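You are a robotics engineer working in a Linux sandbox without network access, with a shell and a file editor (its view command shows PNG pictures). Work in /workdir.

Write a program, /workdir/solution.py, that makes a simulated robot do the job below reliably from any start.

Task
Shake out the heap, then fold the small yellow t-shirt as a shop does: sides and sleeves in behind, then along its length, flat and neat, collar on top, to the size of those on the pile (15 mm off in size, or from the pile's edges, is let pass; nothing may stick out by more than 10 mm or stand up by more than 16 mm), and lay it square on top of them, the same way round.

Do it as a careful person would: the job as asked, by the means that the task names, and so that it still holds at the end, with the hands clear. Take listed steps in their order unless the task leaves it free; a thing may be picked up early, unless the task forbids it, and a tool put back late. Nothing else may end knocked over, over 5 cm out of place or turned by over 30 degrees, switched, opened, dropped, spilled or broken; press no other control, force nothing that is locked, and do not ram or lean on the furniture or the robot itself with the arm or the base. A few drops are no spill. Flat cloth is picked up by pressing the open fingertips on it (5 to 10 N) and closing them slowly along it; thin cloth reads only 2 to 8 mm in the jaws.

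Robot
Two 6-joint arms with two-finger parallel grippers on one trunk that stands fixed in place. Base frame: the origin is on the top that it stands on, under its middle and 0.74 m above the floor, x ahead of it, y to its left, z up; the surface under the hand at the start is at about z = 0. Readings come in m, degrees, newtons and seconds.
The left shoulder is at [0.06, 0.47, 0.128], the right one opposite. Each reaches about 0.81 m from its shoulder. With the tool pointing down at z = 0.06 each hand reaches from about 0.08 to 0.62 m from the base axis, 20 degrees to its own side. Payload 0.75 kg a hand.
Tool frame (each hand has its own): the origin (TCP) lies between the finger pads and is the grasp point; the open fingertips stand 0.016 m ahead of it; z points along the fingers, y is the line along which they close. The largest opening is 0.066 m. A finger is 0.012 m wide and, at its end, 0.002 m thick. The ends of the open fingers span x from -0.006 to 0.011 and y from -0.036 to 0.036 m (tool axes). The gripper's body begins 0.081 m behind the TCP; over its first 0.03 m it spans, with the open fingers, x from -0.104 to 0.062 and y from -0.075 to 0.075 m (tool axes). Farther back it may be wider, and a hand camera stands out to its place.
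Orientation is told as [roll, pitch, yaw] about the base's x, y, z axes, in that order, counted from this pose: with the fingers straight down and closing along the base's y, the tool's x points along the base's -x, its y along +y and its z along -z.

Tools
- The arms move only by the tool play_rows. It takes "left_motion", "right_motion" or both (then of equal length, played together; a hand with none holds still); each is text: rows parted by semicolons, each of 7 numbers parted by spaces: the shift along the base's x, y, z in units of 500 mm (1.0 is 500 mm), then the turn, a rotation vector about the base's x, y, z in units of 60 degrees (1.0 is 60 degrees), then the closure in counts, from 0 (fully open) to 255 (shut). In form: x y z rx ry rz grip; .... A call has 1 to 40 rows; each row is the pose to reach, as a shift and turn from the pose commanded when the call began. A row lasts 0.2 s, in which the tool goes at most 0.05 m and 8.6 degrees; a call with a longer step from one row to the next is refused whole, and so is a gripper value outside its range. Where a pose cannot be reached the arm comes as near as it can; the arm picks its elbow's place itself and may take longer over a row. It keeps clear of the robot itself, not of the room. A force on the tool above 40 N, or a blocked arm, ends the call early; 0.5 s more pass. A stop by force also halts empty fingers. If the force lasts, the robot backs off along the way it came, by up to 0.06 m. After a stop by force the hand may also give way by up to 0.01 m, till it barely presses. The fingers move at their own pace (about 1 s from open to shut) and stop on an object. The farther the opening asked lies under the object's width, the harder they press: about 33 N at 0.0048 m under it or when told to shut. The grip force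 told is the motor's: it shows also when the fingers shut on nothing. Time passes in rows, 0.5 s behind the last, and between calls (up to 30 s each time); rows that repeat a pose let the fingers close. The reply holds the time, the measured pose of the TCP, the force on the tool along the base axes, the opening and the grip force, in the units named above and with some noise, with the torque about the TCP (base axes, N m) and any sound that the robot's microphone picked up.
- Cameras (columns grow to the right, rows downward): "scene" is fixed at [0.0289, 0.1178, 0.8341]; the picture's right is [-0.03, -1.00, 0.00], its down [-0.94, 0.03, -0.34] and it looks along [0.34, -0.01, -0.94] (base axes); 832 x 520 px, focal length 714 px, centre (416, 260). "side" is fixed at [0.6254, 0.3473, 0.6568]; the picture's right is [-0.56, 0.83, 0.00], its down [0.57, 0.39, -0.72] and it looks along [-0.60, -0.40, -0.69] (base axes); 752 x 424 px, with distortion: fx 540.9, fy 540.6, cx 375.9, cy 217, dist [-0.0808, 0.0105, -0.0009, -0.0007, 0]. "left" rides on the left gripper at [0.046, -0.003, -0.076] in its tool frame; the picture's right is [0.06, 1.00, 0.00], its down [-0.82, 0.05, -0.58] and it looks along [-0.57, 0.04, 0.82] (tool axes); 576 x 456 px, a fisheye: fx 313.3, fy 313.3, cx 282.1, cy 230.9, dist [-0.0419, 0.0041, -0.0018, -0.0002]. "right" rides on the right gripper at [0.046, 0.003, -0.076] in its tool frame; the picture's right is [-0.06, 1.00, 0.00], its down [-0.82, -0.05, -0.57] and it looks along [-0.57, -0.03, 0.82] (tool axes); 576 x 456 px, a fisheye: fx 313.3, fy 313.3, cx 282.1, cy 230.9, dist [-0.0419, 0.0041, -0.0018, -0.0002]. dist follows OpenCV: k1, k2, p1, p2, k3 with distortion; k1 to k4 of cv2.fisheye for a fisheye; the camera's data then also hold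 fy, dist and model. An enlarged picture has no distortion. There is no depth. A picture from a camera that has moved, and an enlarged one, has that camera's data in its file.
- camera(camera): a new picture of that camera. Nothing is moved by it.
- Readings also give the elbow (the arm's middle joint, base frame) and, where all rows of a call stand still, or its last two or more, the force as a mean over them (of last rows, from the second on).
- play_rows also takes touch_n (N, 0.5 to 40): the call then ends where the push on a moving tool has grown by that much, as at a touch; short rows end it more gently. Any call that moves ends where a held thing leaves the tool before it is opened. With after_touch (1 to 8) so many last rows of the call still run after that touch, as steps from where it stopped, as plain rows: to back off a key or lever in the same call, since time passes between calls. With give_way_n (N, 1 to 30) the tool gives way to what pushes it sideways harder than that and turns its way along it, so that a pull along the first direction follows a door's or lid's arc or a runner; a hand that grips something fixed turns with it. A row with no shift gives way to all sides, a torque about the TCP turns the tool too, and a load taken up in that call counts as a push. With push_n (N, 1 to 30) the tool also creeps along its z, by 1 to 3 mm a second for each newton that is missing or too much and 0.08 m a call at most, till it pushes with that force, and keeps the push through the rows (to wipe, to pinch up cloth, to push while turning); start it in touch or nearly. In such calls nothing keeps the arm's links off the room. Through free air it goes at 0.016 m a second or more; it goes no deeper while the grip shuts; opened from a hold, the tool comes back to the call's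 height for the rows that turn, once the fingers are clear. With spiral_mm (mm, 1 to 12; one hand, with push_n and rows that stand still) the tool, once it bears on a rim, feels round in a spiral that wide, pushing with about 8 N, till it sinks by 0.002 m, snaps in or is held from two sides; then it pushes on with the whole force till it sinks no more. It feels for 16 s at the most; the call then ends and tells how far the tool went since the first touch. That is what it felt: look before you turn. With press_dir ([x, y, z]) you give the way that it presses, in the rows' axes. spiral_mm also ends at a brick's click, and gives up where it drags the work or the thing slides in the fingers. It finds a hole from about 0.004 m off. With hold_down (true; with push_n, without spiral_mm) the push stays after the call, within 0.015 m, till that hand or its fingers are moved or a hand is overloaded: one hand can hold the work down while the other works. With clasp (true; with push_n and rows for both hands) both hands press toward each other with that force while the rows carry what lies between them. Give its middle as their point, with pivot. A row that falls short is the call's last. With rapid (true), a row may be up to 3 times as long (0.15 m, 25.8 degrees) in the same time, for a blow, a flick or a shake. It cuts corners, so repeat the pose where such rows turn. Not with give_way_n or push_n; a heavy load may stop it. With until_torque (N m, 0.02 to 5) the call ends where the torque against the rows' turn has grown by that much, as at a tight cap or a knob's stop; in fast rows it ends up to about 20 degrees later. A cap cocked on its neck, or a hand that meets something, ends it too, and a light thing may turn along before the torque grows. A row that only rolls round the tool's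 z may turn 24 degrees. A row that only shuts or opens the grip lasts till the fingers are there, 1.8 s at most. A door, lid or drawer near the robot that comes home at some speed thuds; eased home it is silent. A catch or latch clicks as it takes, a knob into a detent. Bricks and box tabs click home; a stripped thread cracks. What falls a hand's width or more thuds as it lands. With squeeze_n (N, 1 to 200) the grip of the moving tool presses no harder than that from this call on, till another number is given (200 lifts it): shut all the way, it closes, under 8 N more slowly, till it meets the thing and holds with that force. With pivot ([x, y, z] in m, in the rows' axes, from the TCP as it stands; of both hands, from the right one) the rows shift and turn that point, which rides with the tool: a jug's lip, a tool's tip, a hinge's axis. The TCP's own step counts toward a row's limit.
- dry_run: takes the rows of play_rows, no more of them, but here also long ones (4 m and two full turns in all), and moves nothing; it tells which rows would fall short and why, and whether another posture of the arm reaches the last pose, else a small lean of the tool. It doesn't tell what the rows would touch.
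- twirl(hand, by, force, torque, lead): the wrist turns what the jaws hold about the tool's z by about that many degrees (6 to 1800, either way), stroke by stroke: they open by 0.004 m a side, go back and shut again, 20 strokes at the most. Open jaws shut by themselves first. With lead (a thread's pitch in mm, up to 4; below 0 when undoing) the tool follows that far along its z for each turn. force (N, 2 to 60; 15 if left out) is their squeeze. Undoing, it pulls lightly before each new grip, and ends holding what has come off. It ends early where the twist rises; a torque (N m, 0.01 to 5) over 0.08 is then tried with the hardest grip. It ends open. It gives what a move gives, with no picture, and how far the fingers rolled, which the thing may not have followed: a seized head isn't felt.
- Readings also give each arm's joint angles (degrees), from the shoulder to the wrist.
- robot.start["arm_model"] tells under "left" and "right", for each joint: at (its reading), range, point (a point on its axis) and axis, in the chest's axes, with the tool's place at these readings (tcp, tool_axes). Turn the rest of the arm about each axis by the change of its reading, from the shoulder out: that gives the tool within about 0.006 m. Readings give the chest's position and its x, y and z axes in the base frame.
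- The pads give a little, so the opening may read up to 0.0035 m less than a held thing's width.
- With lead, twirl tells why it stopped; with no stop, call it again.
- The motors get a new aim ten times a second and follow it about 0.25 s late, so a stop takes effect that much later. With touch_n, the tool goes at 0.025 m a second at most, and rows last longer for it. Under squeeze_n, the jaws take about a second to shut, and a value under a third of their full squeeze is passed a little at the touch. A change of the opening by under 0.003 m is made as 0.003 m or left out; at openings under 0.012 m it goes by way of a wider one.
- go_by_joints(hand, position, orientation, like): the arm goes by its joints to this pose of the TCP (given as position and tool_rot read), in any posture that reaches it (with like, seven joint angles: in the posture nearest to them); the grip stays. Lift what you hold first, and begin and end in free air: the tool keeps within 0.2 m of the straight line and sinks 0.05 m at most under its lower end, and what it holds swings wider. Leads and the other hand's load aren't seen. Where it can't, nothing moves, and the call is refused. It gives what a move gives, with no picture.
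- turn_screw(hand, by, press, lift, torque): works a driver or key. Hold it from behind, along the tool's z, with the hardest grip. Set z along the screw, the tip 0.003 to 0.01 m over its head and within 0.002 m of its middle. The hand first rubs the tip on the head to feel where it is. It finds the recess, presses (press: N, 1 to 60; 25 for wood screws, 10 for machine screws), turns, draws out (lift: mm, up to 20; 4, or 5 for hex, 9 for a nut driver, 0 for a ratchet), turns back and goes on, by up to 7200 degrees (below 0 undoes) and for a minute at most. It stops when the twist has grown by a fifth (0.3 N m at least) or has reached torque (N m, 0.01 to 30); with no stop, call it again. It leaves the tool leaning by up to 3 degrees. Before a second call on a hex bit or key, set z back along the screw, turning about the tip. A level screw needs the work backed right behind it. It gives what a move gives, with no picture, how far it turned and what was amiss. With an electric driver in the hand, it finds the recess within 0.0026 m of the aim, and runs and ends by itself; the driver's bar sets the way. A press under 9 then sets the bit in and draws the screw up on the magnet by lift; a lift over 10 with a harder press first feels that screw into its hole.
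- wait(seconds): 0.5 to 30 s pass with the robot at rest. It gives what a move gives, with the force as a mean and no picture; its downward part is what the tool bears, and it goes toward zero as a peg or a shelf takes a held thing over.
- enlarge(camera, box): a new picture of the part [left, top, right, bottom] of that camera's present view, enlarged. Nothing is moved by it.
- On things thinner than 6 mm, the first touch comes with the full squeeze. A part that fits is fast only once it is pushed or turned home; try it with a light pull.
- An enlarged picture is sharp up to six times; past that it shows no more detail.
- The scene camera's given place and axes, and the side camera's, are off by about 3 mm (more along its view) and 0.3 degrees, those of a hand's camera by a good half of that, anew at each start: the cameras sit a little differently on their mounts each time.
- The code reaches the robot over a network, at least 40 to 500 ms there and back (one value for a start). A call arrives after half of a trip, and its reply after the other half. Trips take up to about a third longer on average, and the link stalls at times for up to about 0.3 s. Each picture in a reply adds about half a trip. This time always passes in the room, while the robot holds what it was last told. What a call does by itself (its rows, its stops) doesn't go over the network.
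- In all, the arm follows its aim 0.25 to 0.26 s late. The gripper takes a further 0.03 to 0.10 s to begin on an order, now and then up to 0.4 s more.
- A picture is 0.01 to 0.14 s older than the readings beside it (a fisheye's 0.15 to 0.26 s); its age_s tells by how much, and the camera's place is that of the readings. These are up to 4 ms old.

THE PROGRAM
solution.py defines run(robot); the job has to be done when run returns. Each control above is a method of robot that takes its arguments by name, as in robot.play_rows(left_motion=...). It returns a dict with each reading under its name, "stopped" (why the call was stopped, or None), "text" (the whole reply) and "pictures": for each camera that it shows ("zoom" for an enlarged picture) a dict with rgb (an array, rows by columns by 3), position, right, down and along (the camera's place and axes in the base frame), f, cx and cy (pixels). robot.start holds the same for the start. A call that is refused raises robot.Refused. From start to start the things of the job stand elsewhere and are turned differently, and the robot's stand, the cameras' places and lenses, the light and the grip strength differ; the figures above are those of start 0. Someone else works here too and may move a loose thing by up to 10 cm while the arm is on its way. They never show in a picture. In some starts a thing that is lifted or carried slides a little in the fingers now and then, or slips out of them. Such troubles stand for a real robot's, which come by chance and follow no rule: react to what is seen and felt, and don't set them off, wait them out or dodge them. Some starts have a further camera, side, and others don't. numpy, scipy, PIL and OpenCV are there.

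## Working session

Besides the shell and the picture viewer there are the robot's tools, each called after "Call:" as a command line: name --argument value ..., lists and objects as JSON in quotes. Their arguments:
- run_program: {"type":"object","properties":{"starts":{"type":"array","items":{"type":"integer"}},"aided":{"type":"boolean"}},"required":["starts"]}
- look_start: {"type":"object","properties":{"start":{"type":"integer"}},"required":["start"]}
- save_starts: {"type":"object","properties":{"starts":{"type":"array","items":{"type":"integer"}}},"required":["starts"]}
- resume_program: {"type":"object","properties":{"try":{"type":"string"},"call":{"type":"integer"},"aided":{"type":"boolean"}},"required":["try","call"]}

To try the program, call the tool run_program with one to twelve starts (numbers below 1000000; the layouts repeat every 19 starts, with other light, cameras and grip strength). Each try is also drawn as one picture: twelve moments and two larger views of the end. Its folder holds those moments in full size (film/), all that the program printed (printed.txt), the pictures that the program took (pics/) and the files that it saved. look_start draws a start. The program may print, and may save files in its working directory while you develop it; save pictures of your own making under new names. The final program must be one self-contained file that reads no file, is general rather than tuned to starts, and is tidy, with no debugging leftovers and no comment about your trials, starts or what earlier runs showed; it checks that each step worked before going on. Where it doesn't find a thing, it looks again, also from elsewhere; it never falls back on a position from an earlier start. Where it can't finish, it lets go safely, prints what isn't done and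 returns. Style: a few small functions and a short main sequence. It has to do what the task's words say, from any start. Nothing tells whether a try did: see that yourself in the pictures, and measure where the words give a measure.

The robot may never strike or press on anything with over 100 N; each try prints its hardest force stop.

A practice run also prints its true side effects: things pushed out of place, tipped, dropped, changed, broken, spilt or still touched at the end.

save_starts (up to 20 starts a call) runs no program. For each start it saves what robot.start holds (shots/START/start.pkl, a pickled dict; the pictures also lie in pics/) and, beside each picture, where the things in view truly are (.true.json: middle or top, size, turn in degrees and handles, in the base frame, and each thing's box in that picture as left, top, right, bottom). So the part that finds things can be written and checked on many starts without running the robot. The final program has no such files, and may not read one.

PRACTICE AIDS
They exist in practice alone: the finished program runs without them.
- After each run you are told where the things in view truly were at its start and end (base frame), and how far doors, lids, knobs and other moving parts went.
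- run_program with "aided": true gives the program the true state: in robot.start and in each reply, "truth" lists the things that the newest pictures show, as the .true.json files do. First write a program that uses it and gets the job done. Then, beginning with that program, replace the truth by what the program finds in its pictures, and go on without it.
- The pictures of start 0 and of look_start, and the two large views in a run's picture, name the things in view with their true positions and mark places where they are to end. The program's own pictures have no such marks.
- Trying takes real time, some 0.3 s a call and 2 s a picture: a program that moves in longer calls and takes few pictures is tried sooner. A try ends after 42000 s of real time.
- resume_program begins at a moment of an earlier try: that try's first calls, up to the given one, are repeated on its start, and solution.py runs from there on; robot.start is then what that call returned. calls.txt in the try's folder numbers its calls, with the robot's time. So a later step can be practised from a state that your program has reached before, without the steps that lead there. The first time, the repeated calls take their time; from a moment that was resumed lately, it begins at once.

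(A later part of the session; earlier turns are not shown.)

View /workdir/dev/m.png

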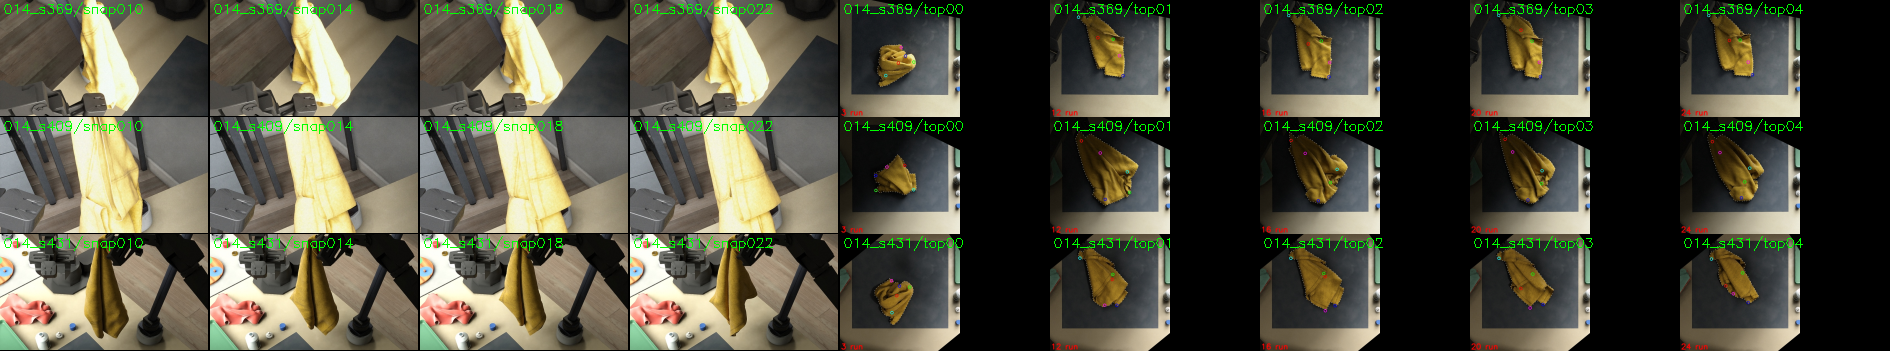

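```bash
cd /workdir; cat dev/core.py
```

```text
import cv2
import numpy as np
from scipy import ndimage, optimize
from scipy.spatial.transform import Rotation as Rot

HANDS = ('left', 'right')
SIDE = {'left': 1, 'right': -1}
DOWN = np.array([0.0, 0.0, -1.0])
TIP = 0.016                      # fingertips ahead of the TCP
UPPER, FORE, HAND = 0.306, 0.30, 0.20
JAWS = 0.066


class Mishap(Exception):
    """A step did not go as planned."""


# ---------------------------------------------------------------- geometry

def unit(v):
    return np.asarray(v, float) / (np.linalg.norm(v, axis=-1, keepdims=True) + 1e-12)


def dist(a, b):
    return np.linalg.norm(np.subtract(a, b), axis=-1)


def heading(v):
    return np.degrees(np.arctan2(v[1], v[0]))


def toward(deg):
    return np.array([np.cos(np.radians(deg)), np.sin(np.radians(deg))])


def near_angle(deg, to, period=360):
    return to + (deg - to + period / 2) % period - period / 2


def placed(frame, points):
    """Points given as (ahead, left) in a frame (x, y, heading), in the base frame."""
    return np.asarray(points) @ [toward(frame[2]), toward(frame[2] + 90)] + frame[:2]


def within(frame, points):
    return (np.asarray(points) - frame[:2]) @ np.transpose([toward(frame[2]), toward(frame[2] + 90)])


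def dotted(corners, gap=0.01):
    return np.vstack([np.linspace(a, b, max(1, round(dist(a, b) / gap)), endpoint=False)
                      for a, b in zip(corners[:-1], corners[1:])])


# ---------------------------------------------------------------- arms

def spot(xy, z, yaw, tilt=(0, 0)):
    """A waypoint: the fingertips' place, the yaw, and the way the fingers lean (degrees along x, y)."""
    return np.array([xy[0], xy[1], z, yaw, tilt[0], tilt[1]], float)


def tilted(tilt):
    return Rot.from_rotvec(np.asarray(tilt) @ [[0, -1, 0], [1, 0, 0]], degrees=True)


class Arms:
    """Moves the fingertips along waypoints, leaning the tool outward as far as the reach needs."""

    def __init__(self, robot):
        self.robot, self.reading = robot, robot.start
        self.shoulder = {h: np.add(robot.start['chest position'], robot.start['arm_model'][h]['point'][1])
                         for h in HANDS}
        self.gap = {h: JAWS for h in HANDS}
        self.pose, self.spot = {}, {}
        for h in HANDS:
            self.take_reading(h)

    def take_reading(self, h):
        p, rot = np.array(self.reading[h + '_position']), Rot.from_euler('xyz', self.reading[h + '_tool_rot'], True)
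        z = rot.apply(DOWN)
        tilt = unit(z[:2]) * np.degrees(np.arccos(min(1, -z[2])))
        yaw = (tilted(tilt).inv() * rot).as_rotvec(degrees=True)[2]
        tips = p + TIP * z
        self.pose[h], self.spot[h] = (p, rot), spot(tips, tips[2], near_angle(yaw, self.azimuth(h, p)), tilt)

    def azimuth(self, h, xy):
        return heading(xy[:2] - self.shoulder[h][:2])

    def radius(self, h, xy):
        return dist(xy[:2], self.shoulder[h][:2])

    def pose_at(self, h, w):
        rots = tilted(w[4:] + np.arange(0, 100, 0.5)[:, None] * toward(self.azimuth(h, w)))
        z = rots.apply(DOWN)
        wrist = w[:3] - (HAND + TIP) * z - self.shoulder[h]
        d = np.linalg.norm(wrist, axis=1)
        rise = np.arcsin(wrist[:, 2] / d) + np.arccos(np.minimum(1, (UPPER ** 2 + d ** 2 - FORE ** 2) / (2 * UPPER * d)))
        elbow = UPPER * np.c_[unit(wrist[:, :2]) * np.cos(rise)[:, None], np.sin(rise)]
        beyond = np.maximum(0, d - 0.585)
        k = np.argmin(beyond + ((unit(wrist - elbow) * z).sum(1) < -0.5))
        return w[:3] - TIP * z[k] - beyond[k] * unit(wrist[k]), rots[k] * Rot.from_euler('z', w[3], True)

    def play(self, rows, **options):
        """rows: for each hand a list of (waypoint, opening)."""
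        empty = all(self.gap[h] for h in rows) or 'push_n' in options
        for first in range(0, len(next(iter(rows.values()))), 40):
            motions = {}
            for h in rows:
                (p0, rot0), lines = self.pose[h], []
                for self.spot[h], self.gap[h] in rows[h][first:first + 40]:
                    p, rot = self.pose[h] = self.pose_at(h, self.spot[h])
                    numbers = [*(p - p0) / 0.5, *(rot * rot0.inv()).as_rotvec(degrees=True) / 60]
                    lines.append(' '.join(f'{v:.5f}' for v in numbers) + f' {255 * (1 - self.gap[h] / JAWS):.0f}')
                motions[h + '_motion'] = '; '.join(lines)
            self.reading = self.robot.play_rows(**motions, **options)
            if self.reading['stopped'] or 'out of reach' in self.reading['text']:
                for h in rows:
                    self.take_reading(h)
            if self.reading['stopped'] and not (empty and 'left the tool' in self.reading['stopped']):
                raise Mishap(self.reading['stopped'])

    def move(self, ways, step=0.045, gap=None, **options):
        """ways: for each hand as many waypoints; step: the longest row, for all legs or leg by leg."""
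        rows = {h: [self.spot[h]] for h in ways}
        most = np.radians(24 if options.get('rapid') else 8)
        for leg, longest in enumerate(np.broadcast_to(step, len(next(iter(ways.values()))))):
            for n in range(1, 80):
                lines = {h: np.linspace(rows[h][-1], ways[h][leg], n + 1) for h in ways}
                poses = [[self.pose_at(h, w) for w in lines[h]] for h in ways]
                if all(dist(a[0], b[0]) <= longest and (b[1] * a[1].inv()).magnitude() <= most
                       for line in poses for a, b in zip(line, line[1:])):
                    break
            for h in ways:
                rows[h].extend(lines[h][1:])
        self.play({h: [(w, self.gap[h] if gap is None else gap) for w in rows[h][1:]] for h in ways}, **options)

    def jump(self, h, w):
        p, rot = self.pose[h] = self.pose_at(h, w)
        self.spot[h] = w
        self.reading = self.robot.go_by_joints(hand=h, position=p.tolist(), orientation=rot.as_euler('xyz', True).tolist())

    def holds(self, h):
        return 0.0008 < self.reading[h + '_grip_width'] and self.gap[h] == 0


PARK = {'left': spot((0.28, 0.47), 0.2, 0), 'right': spot((0.2, -0.3), 0.2, 50)}


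def raised(w, z):
    return spot(w, z, w[3], w[4:])


def park(arms, hands=HANDS):
    arms.move({h: [raised(arms.spot[h], max(0.13, arms.spot[h][2])), PARK[h]] for h in hands})
    for h in hands:
        arms.jump(h, PARK[h])


def let_go(arms, hands=HANDS, gap=0.04):
    arms.play({h: [(arms.spot[h], gap)] for h in hands})


def level(arms, h, w):
    """The waypoint, leant and if need be turned so that both fingertips meet the table together."""
    def uneven(choice):
        return abs(arms.pose_at(h, choice)[1].apply([0, 1, 0])[2])
    swing = near_angle(arms.azimuth(h, w), w[3], 180) - w[3]
    choices = [spot(w, w[2], yaw, w[4:] + lean * toward(yaw)) for yaw in w[3] + swing * np.linspace(0, 1, 7)
               for lean in sorted(range(-35, 36, 5), key=abs)]
    return next((c for c in choices if uneven(c) < 0.06), w)


def pinch(arms, spots, gap=0.04):
    """Press the open fingertips on the cloth and shut them."""
    spots = {h: level(arms, h, raised(w, w[2] + 0.003)) for h, w in spots.items()}
    arms.move({h: [raised(w, 0.13), raised(w, w[2] + 0.03), w] for h, w in spots.items()}, [0.048, 0.045, 0.015], gap)
    for _ in range(3):
        arms.play({h: [(w, arms.gap[h])] * 2 + [(w, 0)] for h, w in spots.items()}, push_n=6)
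        if not arms.reading['stopped']:
            break
    if not all(map(arms.holds, spots)):
        raise Mishap('the fingers caught no cloth')


def posed(hold, frame, z=0, shift=(0, 0), tilt=(0, 0)):
    """The hands' waypoints for a hold, which gives them within a frame."""
    return {h: spot(placed(frame, w[:2] + shift), z, w[3] + frame[2], placed((0, 0, frame[2]), w[4:] + tilt))
            for h, w in hold.items()}


def carry(arms, hold, stations, step=0.04, **options):
    arms.move({h: [posed(hold, *station)[h] for station in stations] for h in hold}, step, **options)
    if any(arms.gap[h] == 0 and not arms.holds(h) for h in hold):
        raise Mishap('the cloth slipped from the fingers')


# ---------------------------------------------------------------- seeing

def project(cam, points):
    d = np.asarray(points, float) - cam['position']
    x, y, z = d @ cam['right'], d @ cam['down'], d @ cam['along']
    if cam.get('model') == 'fisheye':
        r = np.hypot(x, y) + 1e-9
        a = np.arctan2(r, z)
        s = a * np.polyval([*cam['dist'][::-1], 1], a * a) / r
    else:
        s = 1 / np.maximum(z, 1e-3)
    return np.stack([cam['f'] * x * s + cam['cx'], cam['f'] * y * s + cam['cy']], -1)


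MAP_CORNER, MAP_SIZE = np.array([0.70, 0.65]), (900, 660)      # a plan of the table, 1 mm a pixel


def to_map(xy):
    return (MAP_CORNER - xy)[..., ::-1] * 1000


def from_map(uv):
    return MAP_CORNER - np.asarray(uv)[..., ::-1] / 1000


GRID = from_map(np.dstack(np.meshgrid(*map(np.arange, MAP_SIZE))))
ON_MAT = (np.abs(GRID - [0.405, 0.085]) < [0.215, 0.24]).all(-1)


def plan_view(cam, z, grid=GRID):
    uv = project(cam, np.dstack([grid, np.full(grid.shape[:2], z)]))
    return cv2.remap(cam['rgb'], uv.astype('f4'), None, cv2.INTER_LINEAR)


def sample(plan, xy):
    return ndimage.map_coordinates(plan, np.moveaxis(to_map(xy), -1, 0)[::-1], order=1, mode='nearest')


def largest(maybe, sure):
    maybe = cv2.morphologyEx(maybe.astype('u1'), cv2.MORPH_OPEN, np.ones((3, 3)))
    n, parts = cv2.connectedComponents(cv2.morphologyEx(maybe, cv2.MORPH_CLOSE, np.ones((5, 5))))
    sizes = np.bincount(parts[sure & (parts > 0)], minlength=n)
    return ndimage.binary_fill_holes((parts == np.argmax(sizes)) & (sizes.max() > 2000))


def yellow(rgb):
    """The largest yellow patch; paler and overexposed cloth counts on the grey mat."""
    r, g, b = cv2.GaussianBlur(rgb, (0, 0), 1).astype('f4').transpose(2, 0, 1)
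    tint = (np.minimum(r, g) - b) / (np.maximum(r, g) + 12) * ((g > 0.45 * r) & (g < 1.1 * r))
    return largest((tint > 0.38) | ON_MAT & ((tint > 0.24) | (r > 240) & (tint > 0.07)), tint > 0.38)


def green(rgb):
    r, g, b = cv2.GaussianBlur(rgb.astype('f4'), (0, 0), 2).transpose(2, 0, 1)
    tint = (g - 0.65 * r - 0.35 * b) / (g + 6)
    mask = (tint > np.median(tint[g > 0]) + 0.1) & (GRID[..., 1] > 0)
    return largest(mask, mask)


class Patch:
    """A shape on the table: its outline, and the distance from it (negative inside)."""

    def __init__(self, mask):
        self.area = mask.sum() / 1e6
        self.middle = GRID[mask].mean(0)
        self.outline = from_map(max(cv2.findContours(mask.astype('u1'), cv2.RETR_EXTERNAL, cv2.CHAIN_APPROX_NONE)[0], key=len)[:, 0])
        self.field = (ndimage.distance_transform_edt(~mask) - ndimage.distance_transform_edt(mask)) / 1000

    def off(self, xy):
        return sample(self.field, xy)

    def nearest(self, xy):
        return self.outline[np.argmin(dist(self.outline, xy))]

    def tip(self, score, inset=0.016):
        """A point just inside the outline where the score is highest."""
        end = self.outline[np.argmax(score)]
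        return end + inset * unit(GRID[(dist(GRID, end) < 0.035) & (self.field < 0)].mean(0) - end)


class Pattern:
    """A symmetric outline, given by the named parts of its left half, in order from far to near."""

    def __init__(self, **half):
        half = {name: dotted(corners, 0.005 if name == 'collar' else 0.012) for name, corners in half.items()}
        self.parts = {name: np.vstack([points, points * [1, -1]]) for name, points in half.items()}
        line = np.vstack(list(half.values()))
        beside = line + 0.022 * unit(np.gradient(line, axis=0)) @ [[0, -1], [1, 0]]
        self.points, self.around = (np.vstack([points, points * [1, -1]]) for points in (line, beside[::2]))

    def fit(self, patch, headings=range(-180, 180, 4)):
        """The frame in which the pattern best matches the patch, and how much of each part matches."""
        def misfit(angle):
            on, around = (placed((0, 0, angle), points) for points in (self.points, self.around))
            origins = np.vstack([patch.outline[::6] - anchor for anchor in (on[0], on[-1])])
            cost = (np.minimum(abs(patch.off(origins[:, None] + on)), 0.015).mean(1)
                    + np.clip(0.008 - patch.off(origins[:, None] + around), 0, 0.025).mean(1))
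            return cost.min(), *origins[np.argmin(cost)], angle
        frame = optimize.least_squares(lambda f: patch.off(placed(f, self.points)), min(map(misfit, headings))[1:],
                                       loss='cauchy', f_scale=0.004, x_scale=[0.01, 0.01, 3]).x
        return frame, {name: np.mean(abs(patch.off(placed(frame, part))) < 0.01) for name, part in self.parts.items()}


# The flat shirt as (ahead, left) from the top of its collar, and a folded one from its middle.
CUFF, ARMPIT, HEM = (-0.105, 0.232), (-0.168, 0.147), (-0.385, 0.145)
SHIRT = Pattern(collar=[(-0.011, 0), (-0.008, 0.03), (0, 0.05), (-0.012, 0.06), (-0.02, 0.077)],
                shoulders=[(-0.02, 0.077), (-0.042, 0.125), (-0.07, 0.18)],
                sleeves=[(-0.07, 0.18), CUFF, (-0.178, 0.184), ARMPIT], sides=[ARMPIT, HEM], hem=[HEM, (HEM[0], 0)])
BODY = Pattern(sides=[(-0.22, HEM[1]), HEM], hem=[HEM, (HEM[0], 0)])
FOLDED = Pattern(collar=[(0.089, 0), (0.09, 0.03), (0.094, 0.046), (0.087, 0.054), (0.08, 0.073), (0.068, 0.084)],
                 sides=[(0.068, 0.084), (0.053, 0.085), (-0.078, 0.08)],
                 fold=[(-0.078, 0.08), (-0.091, 0.066), (-0.098, 0.018), (-0.098, 0)])
```

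```bash
cd /workdir; cat dev/job.py; echo ------; cat dev/dbg.py; echo ------; cat dev/v1.py
```

```text
def see(arms, colour, z, camera='scene'):
    """The patch of that colour, whose edges lie at height z."""
    mask = colour(plan_view(arms.robot.camera(camera=camera)['pictures'][camera], z))
    if not mask.any():
        raise Mishap(f'nothing {colour.__name__} is in sight')
    return Patch(mask)


def bounds(patch, facing):
    """The frame and the size of the smallest rectangle round the patch."""
    middle, _, angle = cv2.minAreaRect((patch.outline * 1000).astype('f4'))
    frame = np.array([*np.divide(middle, 1000), near_angle(angle, facing, 90)])
    return frame, np.ptp(within(frame, patch.outline), axis=0)


# ---------------------------------------------------------------- shaking out

FLAT = np.array([0.515, 0.045, 0])         # where both hands reach both fold lines
LANE = np.array([(0.15, -0.08), (0.6, 0.22)])


def trail(arms, shirt, xy, lane=LANE):
    """Hang the shirt from one point, shake it and draw it out along the lane; gives its two ends."""
    h = 'left'
    inward = GRID[(dist(GRID, xy) < 0.04) & (shirt.field < 0)].mean(0) - xy
    pinch(arms, {h: spot(xy, 0, near_angle(heading(inward) + 90, arms.azimuth(h, xy), 180))})
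    high, dip = spot((0.27, 0.03), 0.58, -60), spot((0.27, 0.03), 0.48, -60)
    arms.move({h: [spot((xy + shirt.middle) / 2, 0.25, -60), high]})
    arms.move({h: [dip, high, dip, high, high]}, 0.14, rapid=True)
    arc = [spot(lane[0] + np.sin(a) * (lane[1] - lane[0]), 0.015 + 0.47 * np.cos(a), -60) for a in np.radians(range(0, 91, 15))]
    arms.move({h: [arc[0]] * 2 + arc})
    let_go(arms, [h], 0.045)
    park(arms, [h])
    rope = see(arms, yellow, 0.004)
    head = rope.tip(rope.outline @ (lane[1] - lane[0]))
    return rope, head, rope.tip(dist(rope.outline, head))


def spread(arms, left, right):
    """Take the shirt by two points, shake it out between the hands and lay it down away from the robot."""
    def hold(span):
        return {h: spot((0, SIDE[h] * span / 2), 0, -90 * SIDE[h]) for h in HANDS}
    start, above = np.array([*(left + right) / 2, near_angle(heading(left - right) - 90, 0)]), np.array([0.3, 0.06, 0])
    pinch(arms, posed(hold(dist(left, right)), start))
    carry(arms, hold(min(dist(left, right), 0.41)), [((start + above) / 2, 0.2)], 0.045)
    wide = hold(min(dist(left, right) + 0.015, 0.41))
    carry(arms, wide, [(above, 0.44)], 0.045)
    carry(arms, wide, [(above, 0.38, (0.07, 0)), (above, 0.45)] * 2 + [(above, 0.44)], 0.14, rapid=True)
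    carry(arms, wide, [(above, z, (-0.15, 0)) for z in (0.41, 0.38, 0.36)], 0.035)
    carry(arms, wide, [(above, 0.25, (0.01, 0)), (above, 0.06, (0.18, 0)), (above, 0.012, (0.23, 0))], [0.04, 0.04, 0.03])
    let_go(arms)
    park(arms)


def lift_hem(arms, shirt, frame):
    """Raise the hem so that the collar falls out, and draw the shirt back to the folding place."""
    seen = within(frame, shirt.outline)
    inset, yaw, gap = HEM_HOLD
    corners = {h: seen[np.argmax(seen @ [-1, SIDE[h]] - (seen[:, 0] > -0.3))] for h in HANDS}
    hold = {h: spot(corners[h] + np.multiply(inset, [1, -SIDE[h]]), 0, -yaw * SIDE[h]) for h in HANDS}
    pinch(arms, posed(hold, frame), gap)
    ahead, z = HEM_LIFT
    carry(arms, hold, [(frame, z * np.sin(a), (ahead * (1 - np.cos(a)), 0)) for a in np.radians([30, 60, 90, 90])])
    snap(arms, 'side')
    carry(arms, hold, [(FLAT, 0.2, (0.19, 0)), (FLAT, 0.05, (0.06, 0), (15, 0)), (FLAT, 0.008, (0.012, 0), (15, 0))], [0.04, 0.04, 0.025])
    let_go(arms, gap=0.025)
    carry(arms, hold, [(FLAT, 0.016, (-0.02, 0), (5, 0))], 0.015)
    park(arms)


def shake_out(arms):
    """Work until the shirt lies flat, front up, in the folding place; gives its frame."""
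    laid = False
    for _ in range(ROUNDS):
        shirt = see(arms, yellow, 0.004)
        (frame, match), (body, square) = SHIRT.fit(shirt), BODY.fit(shirt, range(-24, 25, 4))
        note('fit', frame, list(match.values()), body, list(square.values()), shirt.area)
        ends = [shirt.tip(shirt.outline @ toward(frame[2] + 75 * s)) for s in (1, -1)]
        ends.sort(key=lambda end: -end[1])
        tip, lane = shirt.tip(-shirt.outline[:, 0] if laid else dist(shirt.outline, shirt.outline.mean(0)), 0.013), LANE
        try:
            if min(match['collar'], match['shoulders']) > 0.7 and min(match['sides'], match['hem']) > 0.8:
                if not front_up(arms, frame):
                    tip, lane = ends[0], LANE[::-1] + [(-0.03, -0.02), (0.02, -0.03)]
                elif dist(frame[:2], FLAT[:2]) < 0.035 and abs(frame[2]) < 8:
                    return shirt, frame
            elif min(square.values()) > 0.85 and body[0] > 0.58:
                lift_hem(arms, shirt, body)
                continue
            known = match['collar'] + match['shoulders'] > 1.35 or min(square.values()) > 0.85
            if lane is not LANE or not (known and shirt.area > 0.07 and all(arms.radius(h, e) < 0.7 for h, e in zip(HANDS, ends))):
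                shirt, *ends = trail(arms, shirt, tip, lane)
                note('rope', dist(*ends))
                if dist(*ends) < 0.345:
                    shirt, *ends = trail(arms, shirt, ends[1])
                    note('rope', dist(*ends))
            spread(arms, *sorted(ends, key=lambda end: -end[1]))
            laid = True
        except Mishap as trouble:
            note('MISHAP', str(trouble))
            let_go(arms, gap=0.05)
            park(arms)
            laid = False
    raise Mishap('the shirt would not lie flat')


# ---------------------------------------------------------------- folding

WIDTH, LENGTH, PILE_TOP = 0.172, 0.197, 0.041


def fold_side(arms, shirt, frame, goal, s):
    """Lift the shirt along a fold line, so that the side and sleeve hang, and lay it down over them."""
    line = np.arange(-0.45, 0.03, 0.001)
    line = line[shirt.off(placed(frame, np.c_[line, 0 * line + s * WIDTH / 2])) < 0]
    def hold(stretch):
        return {h: spot((a, s * WIDTH / 2), 0, 0)
                for h, a in zip(HANDS[::s], (line[-1] - 0.022 + stretch, line[0] + 0.02 - stretch))}
    def station(where, z, inward, tilt=0):
        return where, z, (0, -s * inward), (0, -s * tilt)
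    pinch(arms, posed(hold(0), frame), 0.034)
    carry(arms, hold(STRETCH), [station(frame, 0.08, 0.055), station(goal, 0.16, 0.12)] + [station(goal, 0.172, 0.15)] * 2, 0.03)
    snap(arms, 'side')
    carry(arms, hold(STRETCH), [station(goal, 0.125, 0.122), station(goal, 0.048, 0.06, 10), station(goal, 0.008, 0.015, 15)], 0.02)
    let_go(arms, gap=0.022)
    carry(arms, hold(STRETCH), [station(goal, 0.016, -0.02, 15)], 0.015)
    park(arms)
    return see(arms, yellow, 0.008)


def fold_sides(arms, shirt, frame):
    goal = np.array([FLAT[0], -0.005, 0])
    shirt = fold_side(arms, shirt, frame, goal, -1)
    edge = within(goal, shirt.outline)
    slope, offset = np.polyfit(*edge[(abs(edge[:, 0] + 0.21) < 0.15) & (edge[:, 1] < -0.03)].T, 1)
    frame = np.array([*placed(goal, (0, offset + WIDTH / 2 + 0.004)), np.degrees(slope)])
    note('edge', frame)
    strip, size = bounds(fold_side(arms, shirt, frame, frame, 1), 0)
    note('strip', strip, size)
    if abs(size[1] - WIDTH) > 0.04 or size[0] < 0.36:
        raise Mishap('the sides are not folded in evenly')
    return strip, size


def fold_onto(arms, strip, size, pile):
    """Hang the strip from its middle and lay it on the pile, the hem half underneath."""
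    def hold(half):
        return {'left': spot((0, half), 0, -90, (0, -25)), 'right': spot((0, -half), 0, 90, (0, 36))}
    def station(ahead, z, tilt=0):
        return pile, PILE_TOP + z, (ahead, 0), (tilt, 0)
    crease = np.array([*placed(strip, (size[0] / 2 - LENGTH + 0.003, 0)), strip[2]])
    pinch(arms, posed(hold(U), crease))
    carry(arms, hold(U + 0.003), [(crease, 0.275), station(0.105, 0.235)])
    snap(arms, 'side')
    carry(arms, hold(U + 0.003), [station(0.1, 0.18), station(0.05, 0.155), station(-0.02, 0.1, 5),
                                  station(-0.065, 0.045, 10), station(-0.087, 0.015, 15)], 0.022)
    snap(arms, 'side')
    let_go(arms, gap=0.022)
    carry(arms, hold(U + 0.003), [station(-0.124, 0.025, 15)], 0.015)
    park(arms)


# ---------------------------------------------------------------- the pile

def find_pile(arms, colour, z, about=(0.36, 0.42)):
    """Look for the pile beside the mat, with the scene camera and then with the left hand's."""
    h = 'left'
    for camera in 'scene', h, h:
        view = spot((0.13, 0.17), 0.2, -70) if camera == 'scene' else spot((max(0.24, about[0] - 0.1), min(about[1], 0.48)), 0.27, 0)
        arms.move({h: [raised(arms.spot[h], 0.2), view, view]}, gap=JAWS)
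        try:
            patch = see(arms, colour, z, camera)
        except Mishap:
            continue
        frame, match = FOLDED.fit(patch, range(-88, 89, 4))
        note('pile', camera, frame, list(match.values()), patch.area)
        if patch.area > 0.026 and np.mean(list(match.values())) > 0.7 and not (BOTH and camera == 'scene'):
            return frame
        about = patch.middle
    raise Mishap('the pile is not to be found')


def draw_pile(arms, pile, goal):
    """Slide the pile, by pressing on its top, to where both hands reach it."""
    h = 'left'
    for _ in range(3):
        on = spot(pile, PILE_TOP + 0.003, -40)
        arms.move({h: [raised(on, 0.13), raised(on, 0.065), on]}, [0.048, 0.045, 0.01], JAWS)
        arms.move({h: [on] * 4}, push_n=7)
        arms.move({h: [spot(goal, on[2], on[3] + goal[2] - pile[2])] * 2}, 0.02, push_n=7)
        park(arms, [h])
        pile, match = FOLDED.fit(see(arms, green, 0.03), range(-88, 89, 4))
        note('drawn', pile, list(match.values()))
        if dist(pile[:2], goal[:2]) < 0.03 and abs(pile[2] - goal[2]) < 12:
            return pile
    raise Mishap('the pile would not slide')


def push_pile(arms, pile, goal, way):
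    """Push the pile by its lowest shirt; way is the side pushed toward, in degrees from the collar."""
    def behind(frame, back, z=0.012):
        facing = frame[2] + way
        return spot(frame[:2] - back * toward(facing), z, near_angle(facing, -45, 180), 32 * toward(facing))
    h, half = 'left', 0.085 if way else 0.094
    start, end = behind(pile, half + 0.03), behind(goal, half - 0.005)
    end[3] = start[3] + goal[2] - pile[2]
    off = end - spot(0.03 * toward(goal[2] + way), -0.015, 0)
    arms.move({h: [raised(arms.spot[h], 0.17), raised(start, 0.17), raised(start, 0.04), start]}, [0.048] * 3 + [0.015], JAWS)
    arms.move({h: [behind(pile, half), end, end, off, raised(off, 0.17)]}, [0.012, 0.016, 0.016, 0.02, 0.045])


def return_pile(arms, pile, home):
    ahead, left = within([*pile[:2], (pile[2] + home[2]) / 2], home[:2])
    if ahead > 0.2 * left:
        goal = np.array([*placed(pile, (ahead, 0)), pile[2]])
        push_pile(arms, pile, goal, 0)
        pile = goal
    push_pile(arms, pile, home, 90)
    note('home', find_pile(arms, yellow, 0.05, home), home)
    park(arms)


def main(arms):
    for h in HANDS:
        arms.jump(h, PARK[h])
    strip, size = fold_sides(arms, *shake_out(arms))
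    finish(arms, strip)


def finish(arms, strip):
    home = find_pile(arms, green, 0.03)
    pile = draw_pile(arms, home, np.array([0.312, strip[1] + 0.195, 0]))
    fold_onto(arms, *bounds(see(arms, yellow, 0.008), 0), pile)
    packet = see(arms, yellow, 0.052)
    q = within(pile, packet.outline)
    note('packet', *bounds(packet, 0), q.min(0), q.max(0))
    snap(arms, 'side')
    return_pile(arms, pile, home)
------

# ================================================================ DEBUG
import builtins, os, time, traceback
T0 = time.time()
try: START = int(os.getcwd().split('start')[-1].split('_')[0])
except ValueError: START = int(os.environ.get('START', 0))
def print(*a):
    with open('log.txt', 'a') as f: builtins.print(*a, file=f)
def note(*a):
    print('  ', *[x if isinstance(x, str) else str(np.round(x, 3).tolist()).replace(', ', ',') for x in a])
TRUTH = {}
class Spy:
    def __init__(s, robot):
        s.r, s.start, s.Refused, s.arms, s.n, s.shots, s.last = robot, robot.start, robot.Refused, None, 0, 0, None
        s.note(s.start)
        if 'arm_model' not in s.start or 'left_position' not in s.start:
            s.start = dict(robot.wait(seconds=0.5), arm_model={h: {'point': [0, [0.06, 0.47 * SIDE[h], 0]]} for h in HANDS})
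    def note(s, r):
        for t in r.get('truth') or []:
            if 'yellow t-shirt' in t['name']: TRUTH['shirt'] = t
            if 'folded green' in t['name']: TRUTH['pile'] = t
            if 'folded orange' in t['name']: TRUTH['under'] = t
    def __getattr__(s, name):
        def call(**k):
            r = s.last = getattr(s.r, name)(**k); s.n += 1; s.note(r)
            if name in ('play_rows', 'go_by_joints'):
                tag = '/'.join(f.name for f in traceback.extract_stack()[-5:-1] if f.name not in ('play', 'move', 'run', 'main', 'carry', '<module>', '_run_code'))
                hs = [h for h in HANDS if h + '_motion' in k or k.get('hand') == h]
                extra = [l for l in r['text'].split('\n') if not l.startswith(('left_', 'right_', 'chest', 'time_s')) and 'joints allow' not in l]
                print(f"#{s.n} {r['time_s']:.1f}s/{time.time()-T0:.0f} {tag}", *[f"| {h[0]} {np.round(s.arms.spot[h][:3] * 1000).astype(int).tolist()} e{np.round(1000 * (r[h + '_position'] - s.arms.pose[h][0])).astype(int).tolist()} F{np.round(r[h + '_ft_force']).astype(int).tolist()} w{r[h + '_grip_width'] * 1000:.1f}".replace(', ', ',') for h in hs], *(['!!'] if any(extra) else []), *extra)
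            return r
        return call
_see = see
def see(arms, colour, z, camera='scene'):
    try:
        P = None
        P = _see(arms, colour, z, camera)
        return P
    finally:
        s = arms.robot; im = plan_view(s.last['pictures'][camera], z)[:, :, ::-1].copy(); t = TRUTH.get('shirt')
        if t and colour is yellow:
            note('truth', t['own_corners'], 'neck', t['neck'], 'open', t['lies_open'], 'top', t['top_z'])
            for p, col in zip(t['own_corners'] + [t['neck']], [(0, 0, 255), (255, 0, 255), (255, 0, 0), (255, 255, 0), (0, 255, 0)]):
                cv2.circle(im, tuple(int(v) for v in to_map(p[:2])), 7, col, 2)
        if z > 0.02 and 'pile' in TRUTH:
            p = np.array([*TRUTH['pile']['centre'][:2], TRUTH['pile']['yaw'] + 90])
            note('truepile', p, 'under', within(p, TRUTH['under']['centre'][:2]) if 'under' in TRUTH else '', *(['BOX', within(p, np.array(t['corners'])[:, :2]), 'top', t['top_z']] if colour is yellow and t else []))
        if P is not None:
            for p in P.outline[::12]: cv2.circle(im, tuple(int(v) for v in to_map(p)), 1, (255, 255, 255), -1)
        x0 = 0 if P is not None and P.middle[1] > 0.27 else 260
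        im = im[30:630, x0:x0 + 620].copy(); cv2.putText(im, f'{s.n} ' + traceback.extract_stack()[-2].name, (5, 590), 0, 1.3, (0, 0, 255), 3)
        print(f'   top{s.shots:02d} (call {s.n})')
        cv2.imwrite(f'top{s.shots:02d}.jpg', im); s.shots += 1
def snap(arms, *cams):
    for c in cams:
        try:
            if c == 'side':
                p = np.mean([arms.spot[h][:3] for h in HANDS if arms.gap[h] == 0] or [[0.31, 0.2, 0.1]], 0) * [1, 1, 0.55]
                if 'side' not in TRUTH: TRUTH['side'] = arms.robot.camera(camera=c)['pictures'][c]
                size = np.array(TRUTH['side']['rgb'].shape[1::-1])
                uv = np.clip(project(TRUTH['side'], p), [150, 94], size - [150, 94])
                r = arms.robot.enlarge(camera=c, box=[int(v) for v in (*(uv - [150, 94]), *(uv + [150, 94]))])['pictures']['zoom']
            else:
                r = arms.robot.camera(camera=c)['pictures'][c]
            cv2.imwrite(f'snap{arms.robot.n:03d}.jpg', r['rgb'][:, :, ::-1])
        except (arms.robot.Refused, KeyError): pass
def true_face_up(frame):
    c = np.array(TRUTH['shirt']['own_corners'])[:, :2]
    return within(frame, c[3])[1] > within(frame, c[2])[1]
------

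V = START // 19
ROUNDS, BOTH = 6, True
HEM_HOLD = [((0.018, 0.018), 90, 0.028), ((0.013, 0.024), 0, 0.034)][V % 2]
HEM_LIFT = [(0.2, 0.31), (0.28, 0.28), (0.25, 0.255)][V % 3]
STRETCH = [0.004, 0.009][V // 2 % 2]
U = [0.046, 0.052, 0.058][V // 4 % 3]
def front_up(arms, frame):
    neck = project(arms.robot.start['pictures']['scene'], [*placed(frame, (-0.03, 0)), 0])
    cam = arms.robot.enlarge(camera='scene', box=[int(v) for v in np.clip([*(neck - [96, 60]), *(neck + [96, 60])], 0, [832, 520] * 2)])['pictures']['zoom']
    note('FACE', str(true_face_up(frame)), frame)
    return true_face_up(frame)
def run(robot):
    robot = Spy(robot)
    arms = robot.arms = Arms(robot)
    try:
        main(arms)
    except Mishap as e:
        note('MISHAP', str(e))
```

```bash
cd /workdir; echo -----; cat dev/k1.py; echo -----; cat dev/fake.py; ls runs | tail -40
```

```text
-----
from fake import *
A=setup(2)
P=S.see(A,S.yellow,.004)
S.trail(A,P,P.tip(-P.outline[:,0]))
S.trail(A,flat(S.FLAT),np.array([.41,.26]),S.LANE[::-1] + [(-0.03, -0.02), (0.02, -0.03)])
S.spread(A,np.array([.59,.21]),np.array([.24,-.03]))
f=np.array([.63,.06,2]); S.lift_hem(A,flat(f),f)
g=np.array([.515,-.005,0])
S.fold_side(A,flat(S.FLAT),S.FLAT,g,-1); S.fold_side(A,flat(g),g,g,1)
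pile=np.array([.31,.205,0])
S.fold_onto(A,np.array([.32,-.005,0]),np.array([.39,.175]),pile)
try: S.find_pile(A,S.green,.03)
except S.Mishap: pass
try: S.draw_pile(A,np.array([.3,.45,-12]),pile)
except S.Mishap: pass
S.find_pile=lambda *a:0
for home in [(.339,.412,-35),(.398,.424,26),(.3,.453,-12),(.417,.479,1)]:
    S.return_pile(A,pile,np.array(home))
print(''.join(l for l in open('log.txt') if '!!' in l), A.reading['time_s'])
-----
"""Kinematic stand-in: checks row limits; prints lean, roll and hand gaps."""
import sys,pickle,os,builtins
sys.path.insert(0,'/workdir')
import numpy as np
from scipy.spatial.transform import Rotation as Rot
import solution as S
class Fake:
    class Refused(Exception): pass
    def __init__(s,i):
        s.start=pickle.load(open(f'/workdir/shots/{i}/start.pkl','rb')); s.st={k:v for k,v in s.start.items() if k!='pictures'}; s.st['text']=''
    def get(s,h): return np.array(s.st[h+'_position']),Rot.from_euler('xyz',s.st[h+'_tool_rot'],degrees=True)
    def put(s,h,p,r): s.st[h+'_position']=list(p); s.st[h+'_tool_rot']=list(r.as_euler('xyz',degrees=True))
    def go_by_joints(s,hand,position,orientation,**k):
        s.put(hand,position,Rot.from_euler('xyz',orientation,degrees=True)); return dict(s.st)
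    def wait(s,seconds): return dict(s.st)
    def play_rows(s,rapid=False,**k):
        notes={}
        for h in S.HANDS:
            if h+'_motion' not in k: continue
            p0,r0=pp,pr=s.get(h); rows=k[h+'_motion'].split(';'); assert len(rows)<=40
            sh=np.array([.06,.47*S.SIDE[h],.128])
            for row in rows:
                v=np.array(row.split(),float); p=p0+v[:3]*.5; r=Rot.from_rotvec(v[3:6]*60,degrees=True)*r0
                m=3 if rapid else 1
                assert np.linalg.norm(p-pp)<=.05*m and np.degrees((r*pr.inv()).magnitude())<=8.6*m and 0<=v[6]<=255
                body=p+r.apply([[x,y,.081] for x in(.104,-.062) for y in(-.075,.075)])
                if body[:,2].min()<0.0: notes[h+' body z']=round(body[:,2].min(),3)
                if np.linalg.norm(p-sh)>.76: notes[h+' far']=round(np.linalg.norm(p-sh),3)
                z=r.apply([0,0,-1]); yaw=(S.tilted(S.unit(z[:2])*np.degrees(np.arccos(min(1,-z[2])))).inv()*r).as_rotvec(degrees=True)[2]
                rel=S.near_angle(yaw-S.heading(p-sh),0)
                wr=p+r.apply([0,0,.2])-sh
                if np.hypot(*wr[:2])<.165: notes[h+' wrist']=round(np.hypot(*wr[:2]),3)
                if abs(rel)>135: notes[h+' roll']=round(rel)
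                pp,pr=p,r
            s.put(h,p,r); s.st[h+'_grip_width']=max(.003,.066*(1-v[6]/255))
        s.st['time_s']+=.2*len(rows)+.7
        return dict(s.st,text=str(notes) if notes else '')
    def enlarge(s,camera,box): return {'pictures':{'zoom':s.start['pictures'][camera]}}
    def camera(s,camera): return {'pictures':{camera:s.start['pictures'][camera]}}
def setup(i=6):
    os.makedirs('/tmp/fk',exist_ok=True); os.chdir('/tmp/fk'); open('log.txt','w')
    r=S.Spy(Fake(i)); A=r.arms=S.Arms(r)
    for h in S.HANDS: A.jump(h,S.PARK[h])
    return A
def poly(pts):
    import cv2
    m=np.zeros(S.GRID.shape[:2],'u1'); cv2.fillPoly(m,[S.to_map(pts).astype('i4')],1); return S.Patch(m>0)
def flat(frame):
    h=S.SHIRT.points[:len(S.SHIRT.points)//2]; return poly(S.placed(frame,np.vstack([h,h[::-1]*[1,-1]])))
def rect(frame,a0,a1,w=.09): return poly(S.placed(frame,[(a0,w),(a1,w),(a1,-w),(a0,-w)]))
007_start6
007_start7
007_start8
007_start9
008_start0
008_start1
008_start11
008_start13
008_start16
008_start2
008_start3
008_start4
008_start5
008_start6
008_start7
008_start8
009_start0
010_start2
011_start2
012_start1
012_start21
012_start27
012_start40
012_start46
012_start8
013_start228
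013_start248
013_start268
013_start288
013_start308
013_start328
013_start349
013_start369
013_start389
013_start409
013_start431
013_start453
014_start369
014_start409
014_start431
```

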